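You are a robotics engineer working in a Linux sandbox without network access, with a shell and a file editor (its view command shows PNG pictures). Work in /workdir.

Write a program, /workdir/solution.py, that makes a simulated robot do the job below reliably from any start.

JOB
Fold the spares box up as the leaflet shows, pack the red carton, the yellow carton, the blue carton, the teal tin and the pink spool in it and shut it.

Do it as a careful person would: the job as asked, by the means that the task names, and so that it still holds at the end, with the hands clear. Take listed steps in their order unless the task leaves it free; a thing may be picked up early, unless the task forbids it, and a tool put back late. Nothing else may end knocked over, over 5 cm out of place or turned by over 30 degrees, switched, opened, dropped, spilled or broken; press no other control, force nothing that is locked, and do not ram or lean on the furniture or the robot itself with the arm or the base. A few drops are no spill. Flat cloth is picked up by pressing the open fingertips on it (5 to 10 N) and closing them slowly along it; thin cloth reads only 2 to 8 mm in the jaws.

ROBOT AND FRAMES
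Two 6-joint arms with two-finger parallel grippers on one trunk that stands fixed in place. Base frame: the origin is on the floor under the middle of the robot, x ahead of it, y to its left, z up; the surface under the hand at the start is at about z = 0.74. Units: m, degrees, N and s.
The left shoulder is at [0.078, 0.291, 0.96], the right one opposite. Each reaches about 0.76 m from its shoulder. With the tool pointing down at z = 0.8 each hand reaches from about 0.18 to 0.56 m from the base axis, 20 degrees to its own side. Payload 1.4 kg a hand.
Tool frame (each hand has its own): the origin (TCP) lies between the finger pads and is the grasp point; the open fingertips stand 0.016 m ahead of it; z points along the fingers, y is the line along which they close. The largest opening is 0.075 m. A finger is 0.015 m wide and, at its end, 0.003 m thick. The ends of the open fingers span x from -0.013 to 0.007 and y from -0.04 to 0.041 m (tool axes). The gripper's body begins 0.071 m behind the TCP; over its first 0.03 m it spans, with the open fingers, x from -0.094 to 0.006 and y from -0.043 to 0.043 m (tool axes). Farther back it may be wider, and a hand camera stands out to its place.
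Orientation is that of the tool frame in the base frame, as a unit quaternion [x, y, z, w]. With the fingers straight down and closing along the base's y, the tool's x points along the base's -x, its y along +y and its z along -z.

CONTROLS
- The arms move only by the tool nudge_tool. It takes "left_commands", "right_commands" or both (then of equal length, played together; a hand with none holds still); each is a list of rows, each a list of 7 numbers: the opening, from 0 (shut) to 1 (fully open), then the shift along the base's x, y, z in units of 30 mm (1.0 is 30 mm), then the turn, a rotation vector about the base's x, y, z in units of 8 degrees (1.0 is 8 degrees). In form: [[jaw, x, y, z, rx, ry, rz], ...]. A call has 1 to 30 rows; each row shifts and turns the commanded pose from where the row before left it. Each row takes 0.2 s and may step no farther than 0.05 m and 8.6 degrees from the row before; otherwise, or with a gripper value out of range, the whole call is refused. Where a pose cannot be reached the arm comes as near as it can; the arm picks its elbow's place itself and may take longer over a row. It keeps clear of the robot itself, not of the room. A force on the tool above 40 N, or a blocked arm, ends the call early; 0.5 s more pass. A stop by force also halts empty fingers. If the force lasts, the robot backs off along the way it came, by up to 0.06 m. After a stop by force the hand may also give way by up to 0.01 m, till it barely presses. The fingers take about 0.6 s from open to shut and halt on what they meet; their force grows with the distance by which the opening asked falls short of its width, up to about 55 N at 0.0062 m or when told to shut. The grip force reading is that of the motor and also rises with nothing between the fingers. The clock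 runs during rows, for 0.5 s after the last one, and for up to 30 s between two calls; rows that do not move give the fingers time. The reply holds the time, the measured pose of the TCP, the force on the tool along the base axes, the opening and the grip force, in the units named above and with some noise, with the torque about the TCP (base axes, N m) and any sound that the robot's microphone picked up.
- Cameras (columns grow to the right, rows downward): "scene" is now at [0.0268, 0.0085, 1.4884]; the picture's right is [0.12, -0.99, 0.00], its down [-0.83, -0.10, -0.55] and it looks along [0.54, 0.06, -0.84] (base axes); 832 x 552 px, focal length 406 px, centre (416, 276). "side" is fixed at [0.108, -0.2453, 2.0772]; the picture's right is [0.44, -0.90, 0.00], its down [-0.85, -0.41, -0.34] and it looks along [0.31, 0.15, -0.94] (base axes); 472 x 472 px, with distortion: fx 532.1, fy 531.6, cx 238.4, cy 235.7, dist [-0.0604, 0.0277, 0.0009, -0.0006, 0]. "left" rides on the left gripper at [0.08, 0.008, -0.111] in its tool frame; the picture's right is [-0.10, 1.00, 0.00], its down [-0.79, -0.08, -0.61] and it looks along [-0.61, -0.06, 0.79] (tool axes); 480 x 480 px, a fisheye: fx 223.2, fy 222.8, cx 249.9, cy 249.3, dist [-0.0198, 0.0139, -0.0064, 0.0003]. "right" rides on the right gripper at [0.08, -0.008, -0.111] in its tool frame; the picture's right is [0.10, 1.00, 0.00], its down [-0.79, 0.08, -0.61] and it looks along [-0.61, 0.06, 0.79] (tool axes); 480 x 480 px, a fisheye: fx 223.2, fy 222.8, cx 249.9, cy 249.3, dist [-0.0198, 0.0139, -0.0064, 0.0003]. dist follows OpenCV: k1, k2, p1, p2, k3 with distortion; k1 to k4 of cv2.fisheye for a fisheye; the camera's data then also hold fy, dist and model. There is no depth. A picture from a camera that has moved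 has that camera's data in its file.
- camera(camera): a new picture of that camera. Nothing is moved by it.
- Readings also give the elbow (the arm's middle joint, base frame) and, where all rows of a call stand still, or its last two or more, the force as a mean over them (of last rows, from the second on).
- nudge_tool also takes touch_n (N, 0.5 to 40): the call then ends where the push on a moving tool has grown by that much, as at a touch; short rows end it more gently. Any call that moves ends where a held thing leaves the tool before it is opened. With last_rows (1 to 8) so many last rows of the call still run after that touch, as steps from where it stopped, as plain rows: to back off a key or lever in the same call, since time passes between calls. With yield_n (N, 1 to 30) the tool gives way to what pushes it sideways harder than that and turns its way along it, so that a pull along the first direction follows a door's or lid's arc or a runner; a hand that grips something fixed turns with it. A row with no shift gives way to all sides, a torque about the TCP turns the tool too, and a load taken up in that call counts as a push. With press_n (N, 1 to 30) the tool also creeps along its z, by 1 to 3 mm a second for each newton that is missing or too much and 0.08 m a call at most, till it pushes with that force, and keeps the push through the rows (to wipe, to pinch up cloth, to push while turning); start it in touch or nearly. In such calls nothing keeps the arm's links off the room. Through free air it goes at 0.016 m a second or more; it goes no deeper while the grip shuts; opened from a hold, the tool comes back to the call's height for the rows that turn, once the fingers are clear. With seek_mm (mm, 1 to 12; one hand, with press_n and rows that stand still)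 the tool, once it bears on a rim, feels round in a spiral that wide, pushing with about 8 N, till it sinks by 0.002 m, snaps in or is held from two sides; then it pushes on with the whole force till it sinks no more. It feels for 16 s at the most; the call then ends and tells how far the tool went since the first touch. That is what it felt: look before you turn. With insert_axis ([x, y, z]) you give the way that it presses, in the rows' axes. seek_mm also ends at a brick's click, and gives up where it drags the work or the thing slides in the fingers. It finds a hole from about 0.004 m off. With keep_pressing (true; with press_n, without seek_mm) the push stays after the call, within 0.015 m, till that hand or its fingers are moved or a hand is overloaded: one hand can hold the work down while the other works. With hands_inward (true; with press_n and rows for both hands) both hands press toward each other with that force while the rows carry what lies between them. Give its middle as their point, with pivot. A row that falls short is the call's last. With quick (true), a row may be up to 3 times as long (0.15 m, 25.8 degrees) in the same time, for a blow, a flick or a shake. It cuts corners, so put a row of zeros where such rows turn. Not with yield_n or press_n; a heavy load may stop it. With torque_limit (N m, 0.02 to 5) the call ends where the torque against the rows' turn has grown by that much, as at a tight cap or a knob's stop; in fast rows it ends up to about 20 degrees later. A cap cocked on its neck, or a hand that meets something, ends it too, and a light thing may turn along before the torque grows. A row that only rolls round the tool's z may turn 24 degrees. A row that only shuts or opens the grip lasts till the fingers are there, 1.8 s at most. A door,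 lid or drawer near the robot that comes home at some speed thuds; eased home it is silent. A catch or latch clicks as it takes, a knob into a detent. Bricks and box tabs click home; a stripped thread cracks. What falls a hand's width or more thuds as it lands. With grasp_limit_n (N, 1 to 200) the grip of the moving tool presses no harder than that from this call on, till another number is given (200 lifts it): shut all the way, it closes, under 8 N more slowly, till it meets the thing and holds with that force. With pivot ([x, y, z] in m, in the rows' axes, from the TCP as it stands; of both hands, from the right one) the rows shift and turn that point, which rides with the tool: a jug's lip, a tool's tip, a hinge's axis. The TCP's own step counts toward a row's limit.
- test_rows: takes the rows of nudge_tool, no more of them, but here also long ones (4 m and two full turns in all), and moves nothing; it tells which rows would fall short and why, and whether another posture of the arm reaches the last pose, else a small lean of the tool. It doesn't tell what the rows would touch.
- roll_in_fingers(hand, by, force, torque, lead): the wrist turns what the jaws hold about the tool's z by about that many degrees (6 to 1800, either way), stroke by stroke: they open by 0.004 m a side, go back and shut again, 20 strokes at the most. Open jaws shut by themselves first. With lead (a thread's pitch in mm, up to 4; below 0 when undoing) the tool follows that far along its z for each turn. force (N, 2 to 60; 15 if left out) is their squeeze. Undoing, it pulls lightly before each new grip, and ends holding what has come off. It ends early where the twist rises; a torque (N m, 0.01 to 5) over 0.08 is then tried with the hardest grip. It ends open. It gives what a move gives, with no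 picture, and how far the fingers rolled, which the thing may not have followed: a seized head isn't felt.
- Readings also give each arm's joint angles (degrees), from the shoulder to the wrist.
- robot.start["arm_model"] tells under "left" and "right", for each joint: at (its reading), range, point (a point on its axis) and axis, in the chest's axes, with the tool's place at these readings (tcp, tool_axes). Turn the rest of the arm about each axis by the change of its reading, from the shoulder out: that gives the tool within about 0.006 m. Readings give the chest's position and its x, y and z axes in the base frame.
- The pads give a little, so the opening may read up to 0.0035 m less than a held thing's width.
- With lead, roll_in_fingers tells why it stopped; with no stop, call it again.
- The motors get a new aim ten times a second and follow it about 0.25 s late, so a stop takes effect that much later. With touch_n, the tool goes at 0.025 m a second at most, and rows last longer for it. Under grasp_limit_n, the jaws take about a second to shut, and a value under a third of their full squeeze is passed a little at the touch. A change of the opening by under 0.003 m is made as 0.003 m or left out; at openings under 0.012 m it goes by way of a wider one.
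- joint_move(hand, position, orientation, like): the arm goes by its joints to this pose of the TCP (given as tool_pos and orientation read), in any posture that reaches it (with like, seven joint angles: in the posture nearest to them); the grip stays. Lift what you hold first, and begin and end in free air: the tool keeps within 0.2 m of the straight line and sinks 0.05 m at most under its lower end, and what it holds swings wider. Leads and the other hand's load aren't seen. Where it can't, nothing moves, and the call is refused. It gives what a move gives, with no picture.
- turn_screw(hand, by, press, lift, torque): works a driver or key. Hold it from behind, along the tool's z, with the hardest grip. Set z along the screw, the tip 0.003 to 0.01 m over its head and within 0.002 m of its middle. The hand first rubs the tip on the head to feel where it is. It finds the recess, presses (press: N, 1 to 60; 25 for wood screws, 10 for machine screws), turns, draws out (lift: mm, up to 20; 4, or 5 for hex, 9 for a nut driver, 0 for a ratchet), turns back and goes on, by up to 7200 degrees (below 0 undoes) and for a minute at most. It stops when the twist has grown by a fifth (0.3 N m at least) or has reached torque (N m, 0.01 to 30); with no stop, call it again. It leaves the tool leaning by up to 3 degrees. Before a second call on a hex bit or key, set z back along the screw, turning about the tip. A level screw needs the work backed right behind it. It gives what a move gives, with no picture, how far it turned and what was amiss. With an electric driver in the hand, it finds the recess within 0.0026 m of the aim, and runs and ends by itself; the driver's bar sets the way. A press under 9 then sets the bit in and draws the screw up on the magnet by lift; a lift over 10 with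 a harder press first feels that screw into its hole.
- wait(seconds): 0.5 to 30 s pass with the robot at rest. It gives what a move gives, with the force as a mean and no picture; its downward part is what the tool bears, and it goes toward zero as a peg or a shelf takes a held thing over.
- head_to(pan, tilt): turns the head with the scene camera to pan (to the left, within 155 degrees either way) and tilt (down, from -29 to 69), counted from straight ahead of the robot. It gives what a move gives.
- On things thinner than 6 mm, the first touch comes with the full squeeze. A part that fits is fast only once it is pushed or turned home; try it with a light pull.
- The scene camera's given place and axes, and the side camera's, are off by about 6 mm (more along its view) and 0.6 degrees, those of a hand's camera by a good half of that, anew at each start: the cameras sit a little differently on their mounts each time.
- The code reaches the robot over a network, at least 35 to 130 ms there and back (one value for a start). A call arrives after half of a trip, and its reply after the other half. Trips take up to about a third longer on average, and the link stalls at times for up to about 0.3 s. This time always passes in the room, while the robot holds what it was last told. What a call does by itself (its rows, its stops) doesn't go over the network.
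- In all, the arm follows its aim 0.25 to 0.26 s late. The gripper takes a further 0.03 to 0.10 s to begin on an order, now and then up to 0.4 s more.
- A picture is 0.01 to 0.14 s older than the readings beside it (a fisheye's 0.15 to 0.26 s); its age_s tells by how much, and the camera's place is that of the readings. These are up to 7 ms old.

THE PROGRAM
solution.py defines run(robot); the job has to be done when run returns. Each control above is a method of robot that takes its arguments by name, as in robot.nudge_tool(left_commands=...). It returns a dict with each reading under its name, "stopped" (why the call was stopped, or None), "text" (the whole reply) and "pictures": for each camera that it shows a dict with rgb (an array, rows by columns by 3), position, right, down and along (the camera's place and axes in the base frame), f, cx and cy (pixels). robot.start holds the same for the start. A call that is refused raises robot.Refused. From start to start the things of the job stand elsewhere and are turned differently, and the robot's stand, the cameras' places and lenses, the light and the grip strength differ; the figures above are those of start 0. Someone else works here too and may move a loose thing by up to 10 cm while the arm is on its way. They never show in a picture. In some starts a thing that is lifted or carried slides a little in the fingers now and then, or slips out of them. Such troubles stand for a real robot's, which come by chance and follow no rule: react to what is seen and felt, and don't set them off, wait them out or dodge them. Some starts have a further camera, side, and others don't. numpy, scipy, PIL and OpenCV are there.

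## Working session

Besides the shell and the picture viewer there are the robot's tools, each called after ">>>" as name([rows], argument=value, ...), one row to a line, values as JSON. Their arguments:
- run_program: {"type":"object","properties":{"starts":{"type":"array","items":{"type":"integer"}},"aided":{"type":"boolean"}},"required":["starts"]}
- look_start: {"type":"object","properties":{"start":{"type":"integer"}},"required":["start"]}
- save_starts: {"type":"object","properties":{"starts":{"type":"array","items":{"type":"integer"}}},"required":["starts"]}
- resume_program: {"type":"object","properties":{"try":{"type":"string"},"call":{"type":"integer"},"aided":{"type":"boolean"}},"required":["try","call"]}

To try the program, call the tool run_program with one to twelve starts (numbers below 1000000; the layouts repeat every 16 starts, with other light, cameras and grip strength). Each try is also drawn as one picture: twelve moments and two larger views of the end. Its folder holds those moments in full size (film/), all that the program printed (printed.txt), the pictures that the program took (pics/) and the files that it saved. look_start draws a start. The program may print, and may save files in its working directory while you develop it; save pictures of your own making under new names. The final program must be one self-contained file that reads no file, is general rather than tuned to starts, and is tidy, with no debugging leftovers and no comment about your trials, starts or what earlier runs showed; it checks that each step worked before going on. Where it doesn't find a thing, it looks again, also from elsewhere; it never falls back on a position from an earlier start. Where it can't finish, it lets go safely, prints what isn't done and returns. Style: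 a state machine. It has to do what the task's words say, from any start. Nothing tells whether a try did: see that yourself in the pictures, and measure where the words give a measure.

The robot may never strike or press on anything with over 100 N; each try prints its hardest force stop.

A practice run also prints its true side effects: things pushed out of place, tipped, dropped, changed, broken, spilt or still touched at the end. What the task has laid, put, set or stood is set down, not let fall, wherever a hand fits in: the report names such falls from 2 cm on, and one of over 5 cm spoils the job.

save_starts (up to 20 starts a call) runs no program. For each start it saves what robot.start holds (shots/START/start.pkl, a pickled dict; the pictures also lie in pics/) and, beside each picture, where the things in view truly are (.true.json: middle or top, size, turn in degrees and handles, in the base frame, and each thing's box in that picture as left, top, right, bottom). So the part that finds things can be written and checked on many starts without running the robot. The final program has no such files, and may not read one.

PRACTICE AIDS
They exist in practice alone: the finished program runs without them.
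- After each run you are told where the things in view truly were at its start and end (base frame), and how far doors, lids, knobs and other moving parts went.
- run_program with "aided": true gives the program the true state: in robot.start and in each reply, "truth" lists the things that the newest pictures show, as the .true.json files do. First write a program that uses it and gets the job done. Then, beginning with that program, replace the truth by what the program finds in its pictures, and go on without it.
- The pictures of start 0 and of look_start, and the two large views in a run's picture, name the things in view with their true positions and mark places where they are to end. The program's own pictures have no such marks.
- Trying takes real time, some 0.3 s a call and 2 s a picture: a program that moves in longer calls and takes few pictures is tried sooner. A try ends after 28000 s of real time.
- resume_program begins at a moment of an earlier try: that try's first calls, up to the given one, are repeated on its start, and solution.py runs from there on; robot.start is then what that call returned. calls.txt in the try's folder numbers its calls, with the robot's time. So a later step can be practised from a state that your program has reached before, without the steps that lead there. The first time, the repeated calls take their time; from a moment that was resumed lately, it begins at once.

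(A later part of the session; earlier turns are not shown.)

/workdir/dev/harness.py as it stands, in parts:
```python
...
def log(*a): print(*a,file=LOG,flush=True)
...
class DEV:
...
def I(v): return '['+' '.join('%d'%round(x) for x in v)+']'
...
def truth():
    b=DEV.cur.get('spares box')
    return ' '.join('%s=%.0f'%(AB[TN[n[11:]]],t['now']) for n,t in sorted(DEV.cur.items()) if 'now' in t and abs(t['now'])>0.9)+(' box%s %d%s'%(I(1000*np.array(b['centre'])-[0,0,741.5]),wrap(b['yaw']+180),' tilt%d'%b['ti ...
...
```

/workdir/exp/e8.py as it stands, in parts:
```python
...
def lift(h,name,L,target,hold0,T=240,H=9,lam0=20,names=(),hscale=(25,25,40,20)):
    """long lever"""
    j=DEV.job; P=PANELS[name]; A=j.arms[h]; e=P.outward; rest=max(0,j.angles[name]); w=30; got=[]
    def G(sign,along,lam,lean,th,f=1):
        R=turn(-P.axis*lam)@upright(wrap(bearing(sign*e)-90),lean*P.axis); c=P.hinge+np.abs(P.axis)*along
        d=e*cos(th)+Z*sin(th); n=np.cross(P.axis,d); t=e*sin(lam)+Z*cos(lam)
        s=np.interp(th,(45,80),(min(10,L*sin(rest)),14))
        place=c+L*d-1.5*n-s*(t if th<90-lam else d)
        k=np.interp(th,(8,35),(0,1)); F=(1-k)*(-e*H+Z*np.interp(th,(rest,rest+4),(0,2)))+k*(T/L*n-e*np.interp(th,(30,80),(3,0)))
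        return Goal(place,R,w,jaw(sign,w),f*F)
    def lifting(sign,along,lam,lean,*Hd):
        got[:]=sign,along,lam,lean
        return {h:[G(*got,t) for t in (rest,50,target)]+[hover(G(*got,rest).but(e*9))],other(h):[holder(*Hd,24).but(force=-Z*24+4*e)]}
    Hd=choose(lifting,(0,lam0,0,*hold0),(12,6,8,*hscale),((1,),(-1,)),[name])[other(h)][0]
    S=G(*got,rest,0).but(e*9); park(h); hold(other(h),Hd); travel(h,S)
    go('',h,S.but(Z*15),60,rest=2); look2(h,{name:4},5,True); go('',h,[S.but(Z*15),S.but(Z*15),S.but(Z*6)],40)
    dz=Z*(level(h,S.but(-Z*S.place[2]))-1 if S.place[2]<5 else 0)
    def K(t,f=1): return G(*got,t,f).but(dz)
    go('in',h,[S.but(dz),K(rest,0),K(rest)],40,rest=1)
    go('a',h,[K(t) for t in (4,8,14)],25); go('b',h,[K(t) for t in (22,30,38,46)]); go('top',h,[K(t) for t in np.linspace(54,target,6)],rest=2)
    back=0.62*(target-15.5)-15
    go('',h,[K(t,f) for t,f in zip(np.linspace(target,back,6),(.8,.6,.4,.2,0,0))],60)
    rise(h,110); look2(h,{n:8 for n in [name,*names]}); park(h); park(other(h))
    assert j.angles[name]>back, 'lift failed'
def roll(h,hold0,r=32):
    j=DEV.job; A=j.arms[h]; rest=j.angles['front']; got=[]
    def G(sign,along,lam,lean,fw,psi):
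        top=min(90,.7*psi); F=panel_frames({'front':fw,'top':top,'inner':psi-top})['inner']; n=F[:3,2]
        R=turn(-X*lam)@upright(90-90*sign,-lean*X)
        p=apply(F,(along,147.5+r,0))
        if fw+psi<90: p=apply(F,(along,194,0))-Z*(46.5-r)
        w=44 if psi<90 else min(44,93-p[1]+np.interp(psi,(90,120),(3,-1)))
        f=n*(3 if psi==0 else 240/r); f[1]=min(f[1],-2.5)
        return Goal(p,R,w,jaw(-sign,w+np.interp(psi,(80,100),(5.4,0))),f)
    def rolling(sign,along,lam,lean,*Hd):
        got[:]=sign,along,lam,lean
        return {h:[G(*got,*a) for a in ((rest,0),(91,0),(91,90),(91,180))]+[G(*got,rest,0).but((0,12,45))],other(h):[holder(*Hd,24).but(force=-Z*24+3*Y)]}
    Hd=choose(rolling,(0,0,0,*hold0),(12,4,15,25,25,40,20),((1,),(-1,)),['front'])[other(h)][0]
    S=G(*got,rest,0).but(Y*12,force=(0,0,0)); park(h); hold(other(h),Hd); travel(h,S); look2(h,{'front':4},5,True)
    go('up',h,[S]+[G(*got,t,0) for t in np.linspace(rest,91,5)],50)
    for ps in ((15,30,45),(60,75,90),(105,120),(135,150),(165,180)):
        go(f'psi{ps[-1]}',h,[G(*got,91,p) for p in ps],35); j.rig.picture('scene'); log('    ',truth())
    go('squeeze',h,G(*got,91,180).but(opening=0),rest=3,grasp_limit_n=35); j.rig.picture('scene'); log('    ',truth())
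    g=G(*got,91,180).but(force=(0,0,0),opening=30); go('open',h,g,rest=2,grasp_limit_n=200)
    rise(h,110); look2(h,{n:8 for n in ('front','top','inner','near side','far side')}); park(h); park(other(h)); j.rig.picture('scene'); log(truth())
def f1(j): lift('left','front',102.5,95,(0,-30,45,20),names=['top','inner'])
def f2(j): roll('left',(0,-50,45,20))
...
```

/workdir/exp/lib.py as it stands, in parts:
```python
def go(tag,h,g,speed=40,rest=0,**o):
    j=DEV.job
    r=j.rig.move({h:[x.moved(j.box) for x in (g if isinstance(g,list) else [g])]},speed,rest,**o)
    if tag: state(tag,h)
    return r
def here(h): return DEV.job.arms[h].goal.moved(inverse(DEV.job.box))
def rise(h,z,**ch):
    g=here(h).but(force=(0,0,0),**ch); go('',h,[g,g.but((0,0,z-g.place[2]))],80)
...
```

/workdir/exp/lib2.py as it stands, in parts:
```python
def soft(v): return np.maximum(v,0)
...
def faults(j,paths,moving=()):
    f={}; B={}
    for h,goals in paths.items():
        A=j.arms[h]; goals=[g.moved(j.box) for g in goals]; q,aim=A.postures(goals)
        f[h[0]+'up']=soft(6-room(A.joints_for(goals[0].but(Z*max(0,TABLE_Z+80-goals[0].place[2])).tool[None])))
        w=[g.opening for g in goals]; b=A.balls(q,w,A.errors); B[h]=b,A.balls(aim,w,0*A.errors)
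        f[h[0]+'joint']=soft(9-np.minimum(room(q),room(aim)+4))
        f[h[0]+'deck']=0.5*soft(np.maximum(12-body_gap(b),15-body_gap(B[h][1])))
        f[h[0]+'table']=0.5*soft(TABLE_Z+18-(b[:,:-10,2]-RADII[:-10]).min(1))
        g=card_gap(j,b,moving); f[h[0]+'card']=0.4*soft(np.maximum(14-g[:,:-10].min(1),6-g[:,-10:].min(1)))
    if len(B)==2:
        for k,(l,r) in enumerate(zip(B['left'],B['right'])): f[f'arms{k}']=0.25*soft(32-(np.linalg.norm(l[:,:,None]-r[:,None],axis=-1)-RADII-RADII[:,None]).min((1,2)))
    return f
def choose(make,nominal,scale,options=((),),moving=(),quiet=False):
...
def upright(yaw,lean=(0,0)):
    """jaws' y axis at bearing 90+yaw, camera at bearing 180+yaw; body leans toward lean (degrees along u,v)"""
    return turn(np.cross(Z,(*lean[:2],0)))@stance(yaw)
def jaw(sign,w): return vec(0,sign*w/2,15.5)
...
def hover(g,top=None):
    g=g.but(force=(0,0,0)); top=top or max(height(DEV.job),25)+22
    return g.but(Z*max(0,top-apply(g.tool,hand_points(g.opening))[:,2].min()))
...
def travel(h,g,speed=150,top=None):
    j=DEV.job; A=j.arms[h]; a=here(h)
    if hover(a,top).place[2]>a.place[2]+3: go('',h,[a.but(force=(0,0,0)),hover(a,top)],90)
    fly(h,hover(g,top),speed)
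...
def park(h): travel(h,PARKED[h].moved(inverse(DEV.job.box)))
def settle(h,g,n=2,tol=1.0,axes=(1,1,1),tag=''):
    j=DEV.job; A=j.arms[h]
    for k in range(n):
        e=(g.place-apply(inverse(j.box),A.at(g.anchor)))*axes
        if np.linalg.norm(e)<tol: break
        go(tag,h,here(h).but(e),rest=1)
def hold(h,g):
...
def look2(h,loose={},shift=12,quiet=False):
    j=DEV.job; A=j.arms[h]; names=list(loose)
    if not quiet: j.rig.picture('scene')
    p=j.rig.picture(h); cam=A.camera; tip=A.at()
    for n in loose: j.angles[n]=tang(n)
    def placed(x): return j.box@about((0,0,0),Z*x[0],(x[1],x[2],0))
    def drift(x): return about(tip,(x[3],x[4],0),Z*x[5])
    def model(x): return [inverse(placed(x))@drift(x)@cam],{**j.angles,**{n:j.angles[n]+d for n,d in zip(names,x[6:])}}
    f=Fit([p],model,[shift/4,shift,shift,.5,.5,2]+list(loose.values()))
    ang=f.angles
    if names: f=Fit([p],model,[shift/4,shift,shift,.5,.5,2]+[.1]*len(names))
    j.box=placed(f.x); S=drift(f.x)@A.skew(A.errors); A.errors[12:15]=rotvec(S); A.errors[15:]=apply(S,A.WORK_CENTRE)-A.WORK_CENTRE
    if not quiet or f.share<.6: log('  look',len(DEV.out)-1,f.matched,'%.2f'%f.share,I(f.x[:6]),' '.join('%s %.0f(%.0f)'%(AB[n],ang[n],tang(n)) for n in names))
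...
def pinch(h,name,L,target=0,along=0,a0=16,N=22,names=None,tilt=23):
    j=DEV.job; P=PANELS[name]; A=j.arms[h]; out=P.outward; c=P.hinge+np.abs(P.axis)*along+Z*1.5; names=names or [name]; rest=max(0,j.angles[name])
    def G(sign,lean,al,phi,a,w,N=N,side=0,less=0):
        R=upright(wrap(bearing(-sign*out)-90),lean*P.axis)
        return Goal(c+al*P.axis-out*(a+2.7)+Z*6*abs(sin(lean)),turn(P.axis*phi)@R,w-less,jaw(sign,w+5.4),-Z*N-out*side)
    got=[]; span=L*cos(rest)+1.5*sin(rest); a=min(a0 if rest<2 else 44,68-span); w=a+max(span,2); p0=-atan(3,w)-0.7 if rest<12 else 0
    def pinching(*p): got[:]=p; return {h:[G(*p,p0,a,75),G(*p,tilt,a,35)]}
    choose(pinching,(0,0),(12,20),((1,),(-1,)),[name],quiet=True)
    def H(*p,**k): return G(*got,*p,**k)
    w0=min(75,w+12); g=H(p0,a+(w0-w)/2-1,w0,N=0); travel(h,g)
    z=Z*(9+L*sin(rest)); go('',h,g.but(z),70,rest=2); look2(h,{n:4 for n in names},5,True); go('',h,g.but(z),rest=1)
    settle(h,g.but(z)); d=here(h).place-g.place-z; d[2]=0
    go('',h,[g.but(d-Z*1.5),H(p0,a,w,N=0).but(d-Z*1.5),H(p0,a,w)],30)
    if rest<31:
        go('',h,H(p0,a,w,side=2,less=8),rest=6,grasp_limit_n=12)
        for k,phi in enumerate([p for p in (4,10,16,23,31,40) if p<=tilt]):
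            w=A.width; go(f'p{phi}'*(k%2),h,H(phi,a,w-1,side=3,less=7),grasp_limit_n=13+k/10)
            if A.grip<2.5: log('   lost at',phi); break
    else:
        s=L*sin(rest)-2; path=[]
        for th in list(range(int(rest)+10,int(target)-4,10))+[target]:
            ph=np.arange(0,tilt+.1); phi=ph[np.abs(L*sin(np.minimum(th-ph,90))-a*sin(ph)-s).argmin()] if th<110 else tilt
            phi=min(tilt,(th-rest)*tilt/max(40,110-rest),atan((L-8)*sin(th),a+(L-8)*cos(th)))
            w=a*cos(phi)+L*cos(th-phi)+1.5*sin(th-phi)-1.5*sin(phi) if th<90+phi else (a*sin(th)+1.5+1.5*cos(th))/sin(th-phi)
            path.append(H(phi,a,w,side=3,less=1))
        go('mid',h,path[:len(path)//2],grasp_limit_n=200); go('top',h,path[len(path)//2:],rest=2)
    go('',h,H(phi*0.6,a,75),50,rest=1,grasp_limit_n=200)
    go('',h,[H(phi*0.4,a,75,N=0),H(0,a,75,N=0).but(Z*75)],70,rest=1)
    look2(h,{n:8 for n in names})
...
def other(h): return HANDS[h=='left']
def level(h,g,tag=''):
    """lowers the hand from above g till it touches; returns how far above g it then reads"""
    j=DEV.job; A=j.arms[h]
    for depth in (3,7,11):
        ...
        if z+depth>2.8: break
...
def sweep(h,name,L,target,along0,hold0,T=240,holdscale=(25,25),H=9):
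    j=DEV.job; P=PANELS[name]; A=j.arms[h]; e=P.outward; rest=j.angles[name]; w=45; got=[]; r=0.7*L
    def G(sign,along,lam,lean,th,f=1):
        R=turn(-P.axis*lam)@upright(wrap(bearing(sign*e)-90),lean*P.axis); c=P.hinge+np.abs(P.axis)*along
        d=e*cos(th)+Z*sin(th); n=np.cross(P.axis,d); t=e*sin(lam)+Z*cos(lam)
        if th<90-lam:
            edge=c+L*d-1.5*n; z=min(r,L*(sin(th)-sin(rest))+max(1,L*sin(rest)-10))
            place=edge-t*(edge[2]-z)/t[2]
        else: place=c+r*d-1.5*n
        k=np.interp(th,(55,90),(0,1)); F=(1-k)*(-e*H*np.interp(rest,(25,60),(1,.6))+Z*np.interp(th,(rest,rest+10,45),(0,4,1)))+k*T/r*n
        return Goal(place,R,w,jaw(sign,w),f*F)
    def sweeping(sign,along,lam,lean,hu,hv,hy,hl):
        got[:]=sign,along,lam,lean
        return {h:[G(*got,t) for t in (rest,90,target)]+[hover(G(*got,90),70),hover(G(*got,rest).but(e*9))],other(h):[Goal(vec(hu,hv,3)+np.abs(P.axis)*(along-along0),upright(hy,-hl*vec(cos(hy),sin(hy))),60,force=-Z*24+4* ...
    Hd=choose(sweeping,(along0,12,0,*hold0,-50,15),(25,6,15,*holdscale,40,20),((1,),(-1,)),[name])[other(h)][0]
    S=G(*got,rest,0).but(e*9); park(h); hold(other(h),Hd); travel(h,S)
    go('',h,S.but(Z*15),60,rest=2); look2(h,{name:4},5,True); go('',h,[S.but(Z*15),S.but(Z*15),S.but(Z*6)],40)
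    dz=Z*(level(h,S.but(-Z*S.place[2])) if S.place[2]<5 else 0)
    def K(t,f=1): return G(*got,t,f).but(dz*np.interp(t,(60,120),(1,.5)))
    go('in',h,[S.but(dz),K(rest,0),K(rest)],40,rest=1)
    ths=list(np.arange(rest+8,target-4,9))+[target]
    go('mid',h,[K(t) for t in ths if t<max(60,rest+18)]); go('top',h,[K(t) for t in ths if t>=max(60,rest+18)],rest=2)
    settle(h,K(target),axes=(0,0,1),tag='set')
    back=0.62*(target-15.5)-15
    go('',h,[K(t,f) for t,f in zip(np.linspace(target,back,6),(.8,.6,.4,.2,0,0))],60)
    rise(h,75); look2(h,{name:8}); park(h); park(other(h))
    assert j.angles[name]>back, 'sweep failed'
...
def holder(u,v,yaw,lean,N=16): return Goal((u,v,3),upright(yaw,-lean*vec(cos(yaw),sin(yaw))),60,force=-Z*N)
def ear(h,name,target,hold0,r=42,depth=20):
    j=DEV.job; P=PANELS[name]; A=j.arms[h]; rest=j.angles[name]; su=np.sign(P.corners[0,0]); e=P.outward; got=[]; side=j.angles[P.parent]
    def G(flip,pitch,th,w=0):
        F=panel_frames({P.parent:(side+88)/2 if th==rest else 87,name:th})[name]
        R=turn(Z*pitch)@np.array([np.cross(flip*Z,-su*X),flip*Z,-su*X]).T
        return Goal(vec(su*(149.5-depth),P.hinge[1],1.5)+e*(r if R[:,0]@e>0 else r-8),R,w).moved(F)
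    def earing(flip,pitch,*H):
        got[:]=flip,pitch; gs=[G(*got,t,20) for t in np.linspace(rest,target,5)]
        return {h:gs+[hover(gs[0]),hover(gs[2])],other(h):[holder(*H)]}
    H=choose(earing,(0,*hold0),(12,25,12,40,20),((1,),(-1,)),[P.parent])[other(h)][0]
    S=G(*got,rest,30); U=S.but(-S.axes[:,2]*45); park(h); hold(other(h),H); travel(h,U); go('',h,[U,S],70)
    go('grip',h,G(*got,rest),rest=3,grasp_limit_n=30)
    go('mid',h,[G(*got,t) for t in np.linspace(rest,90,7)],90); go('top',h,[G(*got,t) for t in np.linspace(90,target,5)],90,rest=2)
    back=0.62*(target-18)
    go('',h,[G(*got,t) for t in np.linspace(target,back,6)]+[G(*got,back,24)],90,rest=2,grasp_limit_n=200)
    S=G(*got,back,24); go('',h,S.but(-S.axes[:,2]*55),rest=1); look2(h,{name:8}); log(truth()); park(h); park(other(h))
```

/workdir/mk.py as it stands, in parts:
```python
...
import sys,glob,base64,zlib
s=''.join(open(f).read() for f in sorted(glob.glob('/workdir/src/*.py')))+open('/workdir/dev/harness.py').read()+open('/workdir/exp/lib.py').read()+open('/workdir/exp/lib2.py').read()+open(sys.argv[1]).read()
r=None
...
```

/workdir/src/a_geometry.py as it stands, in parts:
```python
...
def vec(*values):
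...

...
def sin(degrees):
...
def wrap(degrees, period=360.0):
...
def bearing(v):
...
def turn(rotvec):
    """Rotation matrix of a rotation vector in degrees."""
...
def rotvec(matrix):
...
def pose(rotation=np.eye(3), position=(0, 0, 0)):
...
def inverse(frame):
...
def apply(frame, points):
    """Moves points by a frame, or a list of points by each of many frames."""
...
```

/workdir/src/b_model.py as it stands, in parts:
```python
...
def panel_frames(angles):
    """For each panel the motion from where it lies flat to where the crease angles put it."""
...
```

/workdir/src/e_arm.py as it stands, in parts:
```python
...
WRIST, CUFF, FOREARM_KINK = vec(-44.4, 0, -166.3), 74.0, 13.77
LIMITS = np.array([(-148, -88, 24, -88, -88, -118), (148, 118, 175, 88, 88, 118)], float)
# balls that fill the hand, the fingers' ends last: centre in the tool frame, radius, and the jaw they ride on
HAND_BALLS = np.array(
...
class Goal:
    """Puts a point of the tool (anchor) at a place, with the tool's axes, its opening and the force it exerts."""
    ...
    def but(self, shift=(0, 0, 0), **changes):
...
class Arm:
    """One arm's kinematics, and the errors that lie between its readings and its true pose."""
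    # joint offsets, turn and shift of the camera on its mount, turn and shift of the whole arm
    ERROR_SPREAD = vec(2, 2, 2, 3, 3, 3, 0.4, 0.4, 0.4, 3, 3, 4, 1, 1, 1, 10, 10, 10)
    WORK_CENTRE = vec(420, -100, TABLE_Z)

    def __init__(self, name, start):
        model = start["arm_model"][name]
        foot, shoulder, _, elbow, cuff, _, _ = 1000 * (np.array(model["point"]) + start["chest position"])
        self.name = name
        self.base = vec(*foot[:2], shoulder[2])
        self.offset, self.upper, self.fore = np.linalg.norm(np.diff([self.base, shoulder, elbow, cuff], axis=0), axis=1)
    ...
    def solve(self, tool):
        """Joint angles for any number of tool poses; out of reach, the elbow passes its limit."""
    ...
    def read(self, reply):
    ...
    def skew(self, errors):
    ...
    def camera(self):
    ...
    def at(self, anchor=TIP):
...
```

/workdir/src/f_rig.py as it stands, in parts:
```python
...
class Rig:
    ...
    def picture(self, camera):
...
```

```bash
cd /workdir
python3 - <<'E'
import re
s=open('src/e_arm.py').read()
s=s.replace("(148, 118, 175, 88, 88, 118)], float)","(148, 118, 175, 88, 88, 118)], float)\nNOD_STOP = 84.0")
s=s.replace("1, 1, 1, 10, 10, 10)","1, 1, 1, 15, 15, 12)")
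open('src/e_arm.py','w').write(s)
s=open('exp/lib2.py').read()
s=s.replace("        f[h[0]+'deck']","        f[h[0]+'nod']=1.5*soft(q[:,3]+A.errors[3]+6-NOD_STOP)\n        f[h[0]+'deck']")
s=s.replace("S=G(*got,rest,30); U=S.but(-S.axes[:,2]*45); park(h); hold(other(h),H); travel(h,U); go('',h,[U,S],70)","S=G(*got,rest,40); U=S.but(-S.axes[:,2]*38); park(h); hold(other(h),H); travel(h,U,top=U.place[2]-4); go('',h,U,rest=1); look2(h,{name:4},5,True); go('',h,[U,S],70)")
s=s.replace("{h:gs+[hover(gs[0]),hover(gs[2])]","{h:gs+[gs[0].but(Z*38),gs[2].but(Z*38)]").replace("S.but(-S.axes[:,2]*55),rest=1)","S.but(-S.axes[:,2]*40),rest=1)")
s=s.replace("[shift/4,shift,shift,.5,.5,2]","[shift/4,shift,shift,.25,.25,1]").replace("; S=drift(f.x)@A.skew(A.errors); A.errors[12:15]=rotvec(S); A.errors[15:]=apply(S,A.WORK_CENTRE)-A.WORK_CENTRE","")
s=s.replace("p=j.rig.picture(h); cam=A.camera; tip=A.at()\n    for n in loose","p=j.rig.picture(h); A.joints=A.solve(p.pose@inverse(A.nominal_mount)); cam=A.camera; tip=A.at()\n    for n in loose")
open('exp/lib2.py','w').write(s)
s=open('exp/e8.py').read()
s=s.replace("def f1(j): lift(","""def e3(j):
    j.arms['right'].errors=vec(1,.5,.1,3.6,3.3,-.8,0,.1,.1,.4,.8,5.4,.4,-.7,.5,24,5.8,2.5)
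    park('left'); park('right'); ear('right','near front ear',145,(50,170,-45,15))
def f0(j): pinch('left','inner',46.5,names=['top','inner']); log(truth())
def f1(j): j.angles['front']=(j.angles['top']*53+j.angles['inner']*46)/102; lift(""").replace("e2,f1","e2,e3,f0,f1")
s=s.replace("(level(h,S.but(-Z*S.place[2]))-1 if","(level(h,S.but(-Z*S.place[2])) if").replace("(4,8,14)]","(8,14)]")
open('exp/e8.py','w').write(s)
E
./mk.py exp/e8.py 036 191
```

```text
(no output)
```

>>> resume_program(try="036_start11", call=191, aided=true)

```text
start 11: the program ran to its end; ended at 645 s after 57 calls; force stops 0; side effects: none; picture: runs/038_start11/film.png
truly, at the start (base frame, m): spares box middle [0.439, -0.161, 0.741], turned -179.0 degrees; red carton middle [0.283, 0.11, 0.751], turned -91.0 degrees; spares box inside top [0.439, -0.163, 0.743], turned -179.0 degrees; yellow carton middle [0.372, 0.09, 0.751], turned -105.0 degrees; blue carton middle [0.527, 0.086, 0.751], turned -97.0 degrees; teal tin middle [0.365, 0.164, 0.751], turned -97.0 degrees; pink spool middle [0.477, 0.172, 0.748], turned -100.0 degrees; spares box right side middle [0.313, -0.163, 0.741], turned to 0.0 degrees (shut 90.0, open 0.0); spares box right back ear middle [0.316, -0.279, 0.741], turned to 0.0 degrees (shut 90.0, open 0.0); spares box right front ear middle [0.311, -0.046, 0.741], turned to -0.0 degrees (shut 90.0, open 0.0); spares box back wall middle [0.442, -0.277, 0.741], turned to -0.0 degrees (shut 90.0, open 0.0); spares box front wall middle [0.437, -0.045, 0.741], turned to -0.0 degrees (shut 90.0, open 0.0); spares box wall top middle [0.437, -0.017, 0.741], turned to -0.0 degrees (shut 90.0, open 0.0); spares box inner wall middle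 [0.436, 0.011, 0.741], turned to 0.0 degrees (shut 90.0, open 0.0); spares box left side middle [0.566, -0.159, 0.741], turned to 0.0 degrees (shut 90.0, open 0.0); spares box left back ear middle [0.568, -0.274, 0.741], turned to 0.0 degrees (shut 90.0, open 0.0)
truly, at the end (base frame, m): spares box middle [0.412, -0.208, 0.742], turned -180.0 degrees; red carton middle [0.283, 0.11, 0.751], turned -91.0 degrees; spares box inside top [0.412, -0.209, 0.743], turned -180.0 degrees; yellow carton middle [0.372, 0.09, 0.751], turned -105.0 degrees; blue carton middle [0.527, 0.086, 0.751], turned -97.0 degrees; teal tin middle [0.365, 0.164, 0.751], turned -97.0 degrees; pink spool middle [0.477, 0.172, 0.748], turned -100.0 degrees; spares box right lid wing middle [0.295, -0.438, 0.742], turned to 0.0 degrees (shut 90.0, open 0.0); spares box lid flap middle [0.412, -0.541, 0.742], turned to 0.1 degrees (shut 90.0, open 0.0); spares box lid middle [0.412, -0.435, 0.742], turned to -0.0 degrees (shut 90.0, open 0.0); spares box right back ear middle [0.333, -0.302, 0.77], turned to 76.1 degrees (shut 90.0, open 0.0); spares box back wall middle [0.412, -0.324, 0.742], turned to 0.0 degrees (shut 90.0, open 0.0); spares box left lid wing middle [0.528, -0.438, 0.742], turned to 0.0 degrees (shut 90.0, open 0.0); spares box right side middle [0.306, -0.208, 0.766], turned to 80.8 degrees (shut 90.0, open 0.0); spares box left back ear middle [0.492, -0.302, 0.771], turned to 75.9 degrees (shut 90.0, open 0.0)
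truly, parts that move: spares box right side turns from 90 (shut) to 0 (open) degrees: 0 at the start, 0 to 93 on the way, 80.8 at the end; spares box right back ear turns from 90 (shut) to 0 (open) degrees: 0 at the start, 0 to 76.3 on the way, 76.1 at the end; spares box right front ear turns from 90 (shut) to 0 (open) degrees: -0 at the start, -8.1 to 144.5 on the way, 76.4 at the end; spares box back wall turns from 90 (shut) to 0 (open) degrees: -0 at the start, -5.2 to 0.4 on the way, 0 at the end; spares box front wall turns from 90 (shut) to 0 (open) degrees: -0 at the start, -2 to 4.3 on the way, 0 at the end; spares box wall top turns from 90 (shut) to 0 (open) degrees: -0 at the start, -0.3 to 14 on the way, 0.5 at the end; spares box inner wall turns from 90 (shut) to 0 (open) degrees: 0 at the start, -0.3 to 14.1 on the way, 0.7 at the end; spares box left side turns from 90 (shut) to 0 (open) degrees: 0 at the start, 0 to 88.4 on the way, 79.1 at the end
```

```bash
cd /workdir && ./lg
```

```text
== 038_start11
  plan earing 1.9 (-1,) [14 65 174 -79 34] {}
197 hold L[ 64.  174.4   3.1] F[0 -1 18] w60.0 g0 BEf=76 FEf=73 Sf=79 FEn=-5 Sn=81 box[411 -207 0] 0
202 grip R[-107.1  122.9   27.7] F[1 1 0] w2.3 g29 FEf=73 Sf=79 BEn=76 FEn=-5 Sn=84 box[411 -207 0] 0
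203 mid R[-66.4  87.6  30.8] F[1 -1 3] w2.3 g29 FEf=73 Sf=79 BEn=76 FEn=89 Sn=86 box[411 -207 0] 0
204 top R[-82.3  57.6  30. ] F[0 -3 0] w2.3 g29 FEf=73 Sf=79 BEn=76 FEn=144 Sn=87 box[411 -207 0] 0 tilt1
  look 2 83 0.74 [0 2 -1 0 0 0] FEn 76(76)
FEf=73 Sf=79 BEn=76 FEn=76 Sn=81 box[411 -207 0] 0
CHECKPOINT 212 e3 t=547
222 p10 L[-37.7 131.2   2.2] F[0 4 21] w58.4 g11 IW=8 FEf=73 Sf=79 BEn=76 FEn=76 Sn=81 WT=8 box[411 -207 0] 0
224 p23 L[-37.1 133.5   0.8] F[-1 7 22] w51.1 g7 IW=14 FEf=73 Sf=79 BEn=76 FEn=84 Sn=82 WT=14 box[411 -207 0] 0
  look 5 105 0.91 [0 0 -1 0 0 -1] WT 3(0) IW -1(-0)
FEf=73 Sf=79 BEn=76 FEn=76 Sn=81 box[412 -208 0] 0
CHECKPOINT 228 f0 t=585
  plan lifting 0.4 (1,) [-1 22 -3 4 -40 43 30] {}
232 hold R[ -2.3 -40.5  -0.5] F[0 -3 23] w60.0 g0 BEf=76 FEf=73 Sf=79 BEn=76 FEn=76 Sn=81 box[412 -208 0] 0
   level 1.7 3 [0 1 3]
238 in L[ -0.7 189.    3.7] F[0 8 0] w31.2 g4 BEf=76 FEf=73 Sf=79 BEn=76 Sn=81 box[412 -208 0] 0
239 a L[  3.9 143.9  52.5] F[0 0 0] w30.5 g0 BEf=76 FEf=73 Sf=79 BEn=76 FEn=76 box[412 -208 0] 0
240 b L[  2.3 137.6  91.6] F[-2 0 0] w30.5 g0 BEf=76 FEf=73 Sf=79 BEn=76 Sn=81 box[412 -208 0] 0
241 top L[-1.5 69.9 98.4] F[-1 1 0] w30.5 g0 BEf=76 FEf=73 Sf=79 BEn=76 FEn=76 Sn=81 box[412 -208 0] 0
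  look 8 89 0.79 [0 -3 -1 0 0 0] FW 2(-0) WT -3(0) IW -3(1)
lift:1121 < f1:1147 < stages:862 < main:1149 AssertionError('lift failed')
```

```bash
cd /workdir && python3 - <<'E'
s=open('exp/e8.py').read()
s=s.replace("""        s=np.interp(th,(45,80),(min(10,L*sin(rest)),14))""","""        s=np.interp(th,(50,80),(min(10,L*sin(rest)),14))""")
s=s.replace("R=turn(-P.axis*lam)@upright(wrap(bearing(sign*e)-90),lean*P.axis); c=P","lam=lam-(np.interp(th,(0,20,50,80),(0,12,12,0)) if rest<1 else 0); R=turn(-P.axis*lam)@upright(wrap(bearing(sign*e)-90),lean*P.axis); c=P")
s=s.replace("k=np.interp(th,(8,35),(0,1)); F=(1-k)*(-e*H+Z*np.interp(th,(rest,rest+4),(0,2)))+k*(T/L*n-e*np.interp(th,(30,80),(3,0)))","F=-d*np.interp(th,(30,75),(H,0))+np.interp(th,(rest,rest+15),(0,T/L))*n")
s=s.replace("go('in',h,[S.but(dz),K(rest,0),K(rest)],40,rest=1)","dn=-Z*5*(rest<1); go('in',h,[S.but(dz,force=dn),K(rest,0).but(force=dn),K(rest).but(force=K(rest).force+dn-2*e)],40,rest=1)")
s=s.replace("    assert j.angles[name]>back, 'lift failed'","    return j.angles[name]>back")
a=s.index("def f1"); b=s.index("def f2")
s=s[:a]+'''def f1(j):
    if lift('left','front',102.5,95,(0,-30,45,20),names=['top','inner'],lam0=-2): return
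    pinch('left','inner',46.5,names=['top','inner'],tilt=40,a0=12); log(truth())
    j.angles['front']=(j.angles['top']*53+j.angles['inner']*46)/102
    assert lift('left','front',102.5,95,(0,-30,45,20),names=['top','inner'],lam0=12)
'''+s[b:]
open('exp/e8.py','w').write(s)
s=open('exp/lib2.py').read()
s=s.replace("choose(pinching,(0,0),(12,20)","choose(pinching,(0,0),(12,10)")
open('exp/lib2.py','w').write(s)
E
./mk.py exp/e8.py 038 228
```

```text
(no output)
```

>>> resume_program(try="038_start11", call=228, aided=true)

```text
start 11: the program ran to its end; ended at 647 s after 20 calls; force stops 0; side effects: none; picture: runs/039_start11/film.png
truly, at the start (base frame, m): spares box middle [0.439, -0.161, 0.741], turned -179.0 degrees; red carton middle [0.283, 0.11, 0.751], turned -91.0 degrees; spares box inside top [0.439, -0.163, 0.743], turned -179.0 degrees; yellow carton middle [0.372, 0.09, 0.751], turned -105.0 degrees; blue carton middle [0.527, 0.086, 0.751], turned -97.0 degrees; teal tin middle [0.365, 0.164, 0.751], turned -97.0 degrees; pink spool middle [0.477, 0.172, 0.748], turned -100.0 degrees; spares box right side middle [0.313, -0.163, 0.741], turned to 0.0 degrees (shut 90.0, open 0.0); spares box right back ear middle [0.316, -0.279, 0.741], turned to 0.0 degrees (shut 90.0, open 0.0); spares box right front ear middle [0.311, -0.046, 0.741], turned to -0.0 degrees (shut 90.0, open 0.0); spares box back wall middle [0.442, -0.277, 0.741], turned to -0.0 degrees (shut 90.0, open 0.0); spares box front wall middle [0.437, -0.045, 0.741], turned to -0.0 degrees (shut 90.0, open 0.0); spares box wall top middle [0.437, -0.017, 0.741], turned to -0.0 degrees (shut 90.0, open 0.0); spares box inner wall middle [0.436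, 0.011, 0.741], turned to 0.0 degrees (shut 90.0, open 0.0); spares box left side middle [0.566, -0.159, 0.741], turned to 0.0 degrees (shut 90.0, open 0.0); spares box left back ear middle [0.568, -0.274, 0.741], turned to 0.0 degrees (shut 90.0, open 0.0)
truly, at the end (base frame, m): spares box middle [0.411, -0.208, 0.742], turned -180.0 degrees; red carton middle [0.283, 0.11, 0.751], turned -91.0 degrees; spares box inside top [0.411, -0.209, 0.743], turned -180.0 degrees; yellow carton middle [0.372, 0.09, 0.751], turned -105.0 degrees; blue carton middle [0.527, 0.086, 0.751], turned -97.0 degrees; teal tin middle [0.365, 0.164, 0.751], turned -97.0 degrees; pink spool middle [0.477, 0.172, 0.748], turned -100.0 degrees; spares box right lid wing middle [0.295, -0.438, 0.742], turned to 0.0 degrees (shut 90.0, open 0.0); spares box lid flap middle [0.412, -0.542, 0.742], turned to 0.1 degrees (shut 90.0, open 0.0); spares box lid middle [0.411, -0.435, 0.741], turned to -0.0 degrees (shut 90.0, open 0.0); spares box right back ear middle [0.332, -0.303, 0.77], turned to 76.1 degrees (shut 90.0, open 0.0); spares box back wall middle [0.411, -0.324, 0.742], turned to 0.0 degrees (shut 90.0, open 0.0); spares box left lid wing middle [0.528, -0.438, 0.742], turned to 0.0 degrees (shut 90.0, open 0.0); spares box right side middle [0.306, -0.208, 0.766], turned to 80.8 degrees (shut 90.0, open 0.0); spares box left back ear middle [0.491, -0.303, 0.771], turned to 75.9 degrees (shut 90.0, open 0.0)
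truly, parts that move: spares box right side turns from 90 (shut) to 0 (open) degrees: 0 at the start, 0 to 86.6 on the way, 80.8 at the end; spares box right back ear turns from 90 (shut) to 0 (open) degrees: 0 at the start, 0 to 76.1 on the way, 76.1 at the end; spares box right front ear turns from 90 (shut) to 0 (open) degrees: -0 at the start, -5.3 to 144.5 on the way, 76.4 at the end; spares box back wall turns from 90 (shut) to 0 (open) degrees: -0 at the start, -0.9 to 0.3 on the way, 0 at the end; spares box front wall turns from 90 (shut) to 0 (open) degrees: -0 at the start, -0.1 to 8.3 on the way, 1 at the end; spares box wall top turns from 90 (shut) to 0 (open) degrees: -0 at the start, -0.6 to 14 on the way, -0.6 at the end; spares box inner wall turns from 90 (shut) to 0 (open) degrees: 0 at the start, -0.3 to 14.1 on the way, -0.3 at the end; spares box left side turns from 90 (shut) to 0 (open) degrees: 0 at the start, 0 to 79.1 on the way, 79.1 at the end
```

```bash
cd /workdir && ./lg
```

```text
== 039_start11
  plan lifting 6.5 (1,) [-15 9 -15 3 -40 29 20] {}
232 hold R[ -2.6 -39.3  -0.3] F[3 -5 22] w59.9 g0 BEf=76 FEf=73 Sf=79 BEn=76 FEn=76 Sn=81 box[412 -208 0] 0
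   level 2.2 3 [0 1 4]
238 in L[-16.3 187.4   2.8] F[-1 10 5] w31.3 g4 BEf=76 Sf=79 BEn=76 FEn=76 Sn=81 box[411 -208 0] 0
239 a L[-15.8 183.1  30.7] F[-1 9 2] w31.2 g3 FW=8 IW=7 BEf=76 Sf=79 BEn=76 FEn=76 Sn=81 WT=8 box[411 -208 0] 0
240 b L[-14.4 120.5  75.4] F[-1 2 0] w30.5 g0 FW=1 BEf=76 FEf=73 Sf=79 BEn=76 FEn=76 box[411 -208 0] 0
241 top L[-14.2  66.2  98.1] F[0 2 1] w30.5 g0 FW=1 BEf=76 FEf=73 Sf=79 BEn=76 FEn=76 Sn=81 box[411 -208 0] 0
  look 2 74 0.83 [-1 -1 -1 0 0 -1] FW 5(1) WT -2(-1) IW -3(-0)
choose:941 < pinch:1013 < f1:1149 < stages:862 < main:1153 AssertionError('no plan')
```

```bash
cd /workdir && python3 - <<'E'
s=open('exp/e8.py').read()
a=s.index("def f1"); b=s.index("def f2")
s=s[:a]+'''def f00(j): park('left'); pinch('right','inner',46.5,names=['top','inner'],tilt=40,a0=5); log(truth())
def f1(j):
    j.angles['front']=(j.angles['top']*53+j.angles['inner']*46)/102
    assert lift('left','front',102.5,95,(0,-30,45,20),names=['top','inner'],lam0=18,H=6)
'''+s[b:]
s=s.replace("f0,f1","f0,f00,f1")
s=s.replace("F=-d*np.interp(th,(30,75),(H,0))+np.interp(th,(rest,rest+15),(0,T/L))*n","F=-e*np.interp(th,(15,45,80),(H,3,0))+np.interp(th,(rest,rest+15),(0,T/L))*n")
open('exp/e8.py','w').write(s)
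E
./mk.py exp/e8.py 038 228
```

```text
(no output)
```

>>> resume_program(try="038_start11", call=228, aided=true)

```text
start 11: the program ran to its end; ended at 735 s after 68 calls; force stops 0; side effects: none; picture: runs/040_start11/film.png
truly, at the start (base frame, m): spares box middle [0.439, -0.161, 0.741], turned -179.0 degrees; red carton middle [0.283, 0.11, 0.751], turned -91.0 degrees; spares box inside top [0.439, -0.163, 0.743], turned -179.0 degrees; yellow carton middle [0.372, 0.09, 0.751], turned -105.0 degrees; blue carton middle [0.527, 0.086, 0.751], turned -97.0 degrees; teal tin middle [0.365, 0.164, 0.751], turned -97.0 degrees; pink spool middle [0.477, 0.172, 0.748], turned -100.0 degrees; spares box right side middle [0.313, -0.163, 0.741], turned to 0.0 degrees (shut 90.0, open 0.0); spares box right back ear middle [0.316, -0.279, 0.741], turned to 0.0 degrees (shut 90.0, open 0.0); spares box right front ear middle [0.311, -0.046, 0.741], turned to -0.0 degrees (shut 90.0, open 0.0); spares box back wall middle [0.442, -0.277, 0.741], turned to -0.0 degrees (shut 90.0, open 0.0); spares box front wall middle [0.437, -0.045, 0.741], turned to -0.0 degrees (shut 90.0, open 0.0); spares box wall top middle [0.437, -0.017, 0.741], turned to -0.0 degrees (shut 90.0, open 0.0); spares box inner wall middle [0.436, 0.011, 0.741], turned to 0.0 degrees (shut 90.0, open 0.0); spares box left side middle [0.566, -0.159, 0.741], turned to 0.0 degrees (shut 90.0, open 0.0); spares box left back ear middle [0.568, -0.274, 0.741], turned to 0.0 degrees (shut 90.0, open 0.0)
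truly, at the end (base frame, m): spares box middle [0.41, -0.211, 0.742], turned -180.0 degrees; red carton middle [0.283, 0.11, 0.751], turned -91.0 degrees; spares box inside top [0.41, -0.213, 0.743], turned -180.0 degrees; yellow carton middle [0.372, 0.09, 0.751], turned -105.0 degrees; blue carton middle [0.527, 0.086, 0.751], turned -97.0 degrees; teal tin middle [0.365, 0.164, 0.751], turned -97.0 degrees; pink spool middle [0.477, 0.172, 0.748], turned -100.0 degrees; spares box right lid wing middle [0.296, -0.443, 0.742], turned to 0.0 degrees (shut 90.0, open 0.0); spares box lid flap middle [0.413, -0.545, 0.742], turned to 0.1 degrees (shut 90.0, open 0.0); spares box lid middle [0.412, -0.438, 0.741], turned to -0.0 degrees (shut 90.0, open 0.0); spares box right back ear middle [0.329, -0.307, 0.772], turned to 76.0 degrees (shut 90.0, open 0.0); spares box back wall middle [0.411, -0.327, 0.742], turned to 0.0 degrees (shut 90.0, open 0.0); spares box left lid wing middle [0.528, -0.441, 0.742], turned to 0.0 degrees (shut 90.0, open 0.0); spares box right side middle [0.302, -0.212, 0.765], turned to 75.1 degrees (shut 90.0, open 0.0); spares box left back ear middle [0.494, -0.305, 0.773], turned to 75.8 degrees (shut 90.0, open 0.0)
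truly, parts that move: spares box right side turns from 90 (shut) to 0 (open) degrees: 0 at the start, 0 to 80.8 on the way, 75.1 at the end; spares box right back ear turns from 90 (shut) to 0 (open) degrees: 0 at the start, 0 to 76.1 on the way, 76 at the end; spares box right front ear turns from 90 (shut) to 0 (open) degrees: -0 at the start, -0 to 89.1 on the way, 76.4 at the end; spares box back wall turns from 90 (shut) to 0 (open) degrees: -0 at the start, -0 to -0 on the way, 0 at the end; spares box front wall turns from 90 (shut) to 0 (open) degrees: -0 at the start, -0.1 to 88.4 on the way, 48 at the end; spares box wall top turns from 90 (shut) to 0 (open) degrees: -0 at the start, -4.7 to 7.9 on the way, 1.3 at the end; spares box inner wall turns from 90 (shut) to 0 (open) degrees: 0 at the start, -0.3 to 35.3 on the way, 12.6 at the end; spares box left side turns from 90 (shut) to 0 (open) degrees: 0 at the start, 0 to 79.1 on the way, 72.9 at the end
```

```bash
cd /workdir && ./lg
```

```text
== 040_start11
239 p10 R[ -4.2 141.2  -1.1] F[1 6 17] w45.4 g8 IW=10 BEf=76 FEf=73 Sf=79 BEn=76 FEn=76 Sn=81 WT=2 box[411 -206 0] 0
241 p23 R[ -4.7 140.5  -1.4] F[2 8 17] w44.8 g13 IW=19 BEf=76 FEf=73 Sf=79 BEn=76 FEn=76 Sn=81 WT=6 box[411 -206 0] 0
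243 p40 R[ -4.4 140.2  -2.2] F[1 7 18] w43.9 g9 IW=35 BEf=76 FEf=73 Sf=79 BEn=76 FEn=76 Sn=81 WT=6 box[412 -207 0] 0
  look 2 83 0.81 [1 1 -3 0 0 -1] WT 3(-0) IW 4(12)
IW=12 BEf=76 FEf=73 Sf=79 BEn=76 FEn=76 Sn=81 box[410 -211 0] 1
CHECKPOINT 247 f00 t=624
  plan lifting 0.4 (1,) [-3 21 -4 4 -38 28 20] {}
251 hold R[ -1.8 -35.8  -0.4] F[1 -1 20] w60.4 g0 BEf=76 FEf=73 Sf=79 BEn=76 FEn=76 Sn=81 box[410 -211 0] 1
   level 1.6 3 [-1 2 3]
257 in L[ -2.2 186.    4.9] F[0 8 1] w30.4 g3 IW=13 BEf=76 Sf=79 BEn=76 FEn=76 Sn=81 box[410 -211 0] 1
258 a L[ -1.2 178.3  23.5] F[-2 6 0] w30.1 g2 FW=5 IW=24 BEf=76 FEf=73 Sf=79 BEn=76 FEn=76 WT=7 box[410 -211 0] 1
259 b L[ -0.4 141.5  74.9] F[-2 2 -2] w29.9 g1 FW=42 IW=24 BEf=76 FEf=74 Sf=78 BEn=76 FEn=76 WT=8 box[410 -211 0] 1
261 top L[-1.5 80.6 96.5] F[-1 2 1] w29.9 g1 FW=82 IW=23 BEf=76 FEf=87 Sf=74 BEn=76 FEn=87 WT=8 box[410 -211 0] 1
  look 5 88 0.81 [0 -1 -2 0 0 1] FW 40(40) WT 3(1) IW 11(14)
CHECKPOINT 268 f1 t=680
  plan rolling 1.8 (1,) [-6 3 20 0 -65 46 24] {}
272 hold R[ -5.9 -65.8  -0.2] F[3 -4 23] w59.8 g0 FW=40 BEf=76 FEf=73 Sf=74 BEn=76 FEn=76 Sn=76 box[410 -211 0] 0
276 up L[-3.1 78.8 96. ] F[-2 5 -1] w43.7 g0 FW=88 IW=18 BEf=76 FEf=89 BEn=76 FEn=89 Sn=75 WT=4 box[410 -211 0] 0
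277 psi45 L[-12.5  46.2  73.1] F[-2 5 1] w43.9 g1 FW=85 IW=17 BEf=76 FEf=88 BEn=76 FEn=88 Sn=75 WT=3 box[410 -211 0] 0
     FW=85 IW=16 BEf=76 FEf=88 BEn=76 FEn=88 Sn=75 WT=3 box[410 -211 0] 0
279 psi90 L[-19.9  63.1  30.4] F[-2 4 2] w43.9 g1 FW=70 IW=15 BEf=76 FEf=82 BEn=76 FEn=83 Sn=75 WT=2 box[410 -211 0] 0
     FW=70 IW=15 BEf=76 FEf=82 BEn=76 FEn=83 Sn=75 WT=2 box[410 -211 0] 0
281 psi120 L[-20.3  69.4  30.2] F[1 2 7] w36.4 g2 FW=72 IW=14 BEf=76 FEf=83 BEn=76 FEn=84 Sn=75 WT=2 box[410 -211 0] 0
     FW=72 IW=14 BEf=76 FEf=83 BEn=76 FEn=84 Sn=75 WT=2 box[410 -211 0] 0
283 psi150 L[-18.9  75.4  32.5] F[-1 5 9] w24.8 g2 FW=78 IW=9 BEf=76 FEf=85 BEn=76 FEn=86 Sn=75 box[410 -211 0] 0
     FW=78 IW=9 BEf=76 FEf=85 BEn=76 FEn=86 Sn=75 box[410 -211 0] 0
285 psi180 L[-16.9  81.9  34.7] F[-1 2 7] w10.0 g1 FW=87 IW=2 BEf=76 FEf=89 BEn=76 FEn=89 Sn=75 WT=-5 box[410 -211 0] 0
     FW=87 IW=2 BEf=76 FEf=89 BEn=76 FEn=89 Sn=75 WT=-5 box[410 -211 0] 0
287 squeeze L[-17.2  84.2  34.4] F[-1 4 5] w2.5 g34 FW=88 BEf=76 FEf=89 BEn=76 FEn=89 Sn=75 WT=-3 box[410 -211 0] 0
     FW=88 BEf=76 FEf=89 BEn=76 FEn=89 Sn=75 WT=-3 box[410 -211 0] 0
289 open L[-13.7  86.8  32.6] F[-1 2 5] w30.4 g1 FW=74 IW=11 BEf=76 FEf=84 BEn=76 FEn=84 Sn=75 box[410 -211 0] 0
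  look 14 54 0.54 [-1 5 -4 0 0 0] FW 65(48) WT -2(1) IW 7(13) Sn 80(75) Sf 73(74)
BEf=76 BEn=76 Sn=75 box[410 -211 0] 0
CHECKPOINT 296 f2 t=735
```

```bash
cd /workdir && python3 - <<'E'
s=open('exp/e8.py').read()
a=s.index("def roll"); b=s.index("def e3")
s=s[:a]+'''def roll(h,hold0,r=28):
    j=DEV.job; A=j.arms[h]; rest=j.angles['front']; i0=j.angles['inner']; got=[]
    def G(sign,along,lam,lean,fw,psi):
        top=min(90,.6*(psi-i0)); F=panel_frames({'front':fw,'top':top,'inner':psi-top})['inner']; n=F[:3,2]
        R=turn(-X*lam)@upright(90-90*sign,-lean*X)
        p=apply(F,(along,147.5+r,0))
        if fw+psi<90: p=apply(F,(along,194,0))-Z*(46.5-r)
        w=44 if psi<90 else min(44,93-p[1]+np.interp(psi,(90,120),(3,-1)))
        f=n*np.interp(psi-i0,(0,10,25),(0,4,280/r))
        if psi>90: f[1]=-3
        elif psi>i0: f[1]=min(f[1],-3)
        return Goal(p,R,w,jaw(-sign,w+np.interp(psi,(80,100),(5.4,0))),f)
    def rolling(sign,along,lam,lean,*Hd):
        got[:]=sign,along,lam,lean
        return {h:[G(*got,*a) for a in ((rest,i0),(91,i0+25),(91,90),(91,180))]+[G(*got,rest,i0).but((0,12,45))],other(h):[holder(*Hd,24).but(force=-Z*24+4*Y)]}
    Hd=choose(rolling,(0,0,0,*hold0),(12,4,15,25,25,40,20),((1,),(-1,)),['front'])[other(h)][0]
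    S=G(*got,rest,i0).but(Y*12,force=(0,0,0)); park(h); hold(other(h),Hd); travel(h,S); look2(h,{'front':4},5,True)
    go('up',h,[S,G(*got,rest,i0)]+[G(*got,t,i0+10) for t in np.linspace(rest+20,88,4)],50)
    settle(h,G(*got,88,i0+10),axes=(0,0,1),tag='set'); dz=Z*(here(h).place-G(*got,88,i0+10).place)[2]
    for ps in ((40,55),(70,),(85,100),(115,130),(145,160),(170,180)):
        go(f'psi{ps[-1]}',h,[G(*got,90,p).but(dz*np.interp(p,(50,100),(1,0))) for p in ps],35); j.rig.picture('scene'); log('    want',I(G(*got,90,ps[-1]).place))
    go('squeeze',h,G(*got,91,180).but(opening=0),rest=3,grasp_limit_n=35); j.rig.picture('scene'); log('    ',truth())
    g=G(*got,91,180).but(force=(0,0,0),opening=30); go('open',h,g,rest=2,grasp_limit_n=200)
    rise(h,110); look2(h,{n:8 for n in ('front','top','inner','near side','far side')}); park(h); park(other(h)); j.rig.picture('scene'); log(truth())
'''+s[b:]
open('exp/e8.py','w').write(s)
E
./mk.py exp/e8.py 040 268
```

```text
(no output)
```

>>> resume_program(try="040_start11", call=268, aided=true)

```text
start 11: the program ran to its end; ended at 723 s after 27 calls; force stops 0; side effects: spares is still touched; picture: runs/041_start11/film.png
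truly, at the start (base frame, m): spares box middle [0.439, -0.161, 0.741], turned -179.0 degrees; red carton middle [0.283, 0.11, 0.751], turned -91.0 degrees; spares box inside top [0.439, -0.163, 0.743], turned -179.0 degrees; yellow carton middle [0.372, 0.09, 0.751], turned -105.0 degrees; blue carton middle [0.527, 0.086, 0.751], turned -97.0 degrees; teal tin middle [0.365, 0.164, 0.751], turned -97.0 degrees; pink spool middle [0.477, 0.172, 0.748], turned -100.0 degrees; spares box right side middle [0.313, -0.163, 0.741], turned to 0.0 degrees (shut 90.0, open 0.0); spares box right back ear middle [0.316, -0.279, 0.741], turned to 0.0 degrees (shut 90.0, open 0.0); spares box right front ear middle [0.311, -0.046, 0.741], turned to -0.0 degrees (shut 90.0, open 0.0); spares box back wall middle [0.442, -0.277, 0.741], turned to -0.0 degrees (shut 90.0, open 0.0); spares box front wall middle [0.437, -0.045, 0.741], turned to -0.0 degrees (shut 90.0, open 0.0); spares box wall top middle [0.437, -0.017, 0.741], turned to -0.0 degrees (shut 90.0, open 0.0); spares box inner wall middle [0.436, 0.011, 0.741], turned to 0.0 degrees (shut 90.0, open 0.0); spares box left side middle [0.566, -0.159, 0.741], turned to 0.0 degrees (shut 90.0, open 0.0); spares box left back ear middle [0.568, -0.274, 0.741], turned to 0.0 degrees (shut 90.0, open 0.0)
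truly, at the end (base frame, m): spares box middle [0.41, -0.211, 0.741], turned -180.0 degrees; red carton middle [0.283, 0.11, 0.751], turned -91.0 degrees; spares box inside top [0.41, -0.213, 0.743], turned -180.0 degrees; yellow carton middle [0.372, 0.09, 0.751], turned -105.0 degrees; blue carton middle [0.527, 0.086, 0.751], turned -97.0 degrees; teal tin middle [0.365, 0.164, 0.751], turned -97.0 degrees; pink spool middle [0.477, 0.172, 0.748], turned -100.0 degrees; spares box back wall middle [0.411, -0.327, 0.741], turned to 0.0 degrees (shut 90.0, open 0.0); spares box inner wall middle [0.409, -0.093, 0.813], turned to 17.6 degrees (shut 90.0, open 0.0); spares box right back ear middle [0.327, -0.306, 0.773], turned to 76.0 degrees (shut 90.0, open 0.0); spares box wall top middle [0.409, -0.092, 0.786], turned to 18.4 degrees (shut 90.0, open 0.0); spares box left back ear middle [0.495, -0.305, 0.773], turned to 75.8 degrees (shut 90.0, open 0.0); spares box front wall middle [0.409, -0.106, 0.762], turned to 57.4 degrees (shut 90.0, open 0.0); spares box right front ear middle [0.327, -0.117, 0.774], turned to 76.6 degrees (shut 90.0, open 0.0); spares box right side middle [0.301, -0.212, 0.765], turned to 71.7 degrees (shut 90.0, open 0.0); spares box left side middle [0.519, -0.21, 0.765], turned to 71.7 degrees (shut 90.0, open 0.0)
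truly, parts that move: spares box right side turns from 90 (shut) to 0 (open) degrees: 0 at the start, 0 to 80.8 on the way, 71.7 at the end; spares box right back ear turns from 90 (shut) to 0 (open) degrees: 0 at the start, 0 to 76.1 on the way, 76 at the end; spares box right front ear turns from 90 (shut) to 0 (open) degrees: -0 at the start, -0 to 134 on the way, 76.6 at the end; spares box back wall turns from 90 (shut) to 0 (open) degrees: -0 at the start, -0 to -0 on the way, 0 at the end; spares box front wall turns from 90 (shut) to 0 (open) degrees: -0 at the start, -0.1 to 100.1 on the way, 57.4 at the end; spares box wall top turns from 90 (shut) to 0 (open) degrees: -0 at the start, -0.4 to 36.7 on the way, 18.4 at the end; spares box inner wall turns from 90 (shut) to 0 (open) degrees: 0 at the start, -0.3 to 35.3 on the way, 17.6 at the end; spares box left side turns from 90 (shut) to 0 (open) degrees: 0 at the start, 0 to 79.1 on the way, 71.7 at the end
```

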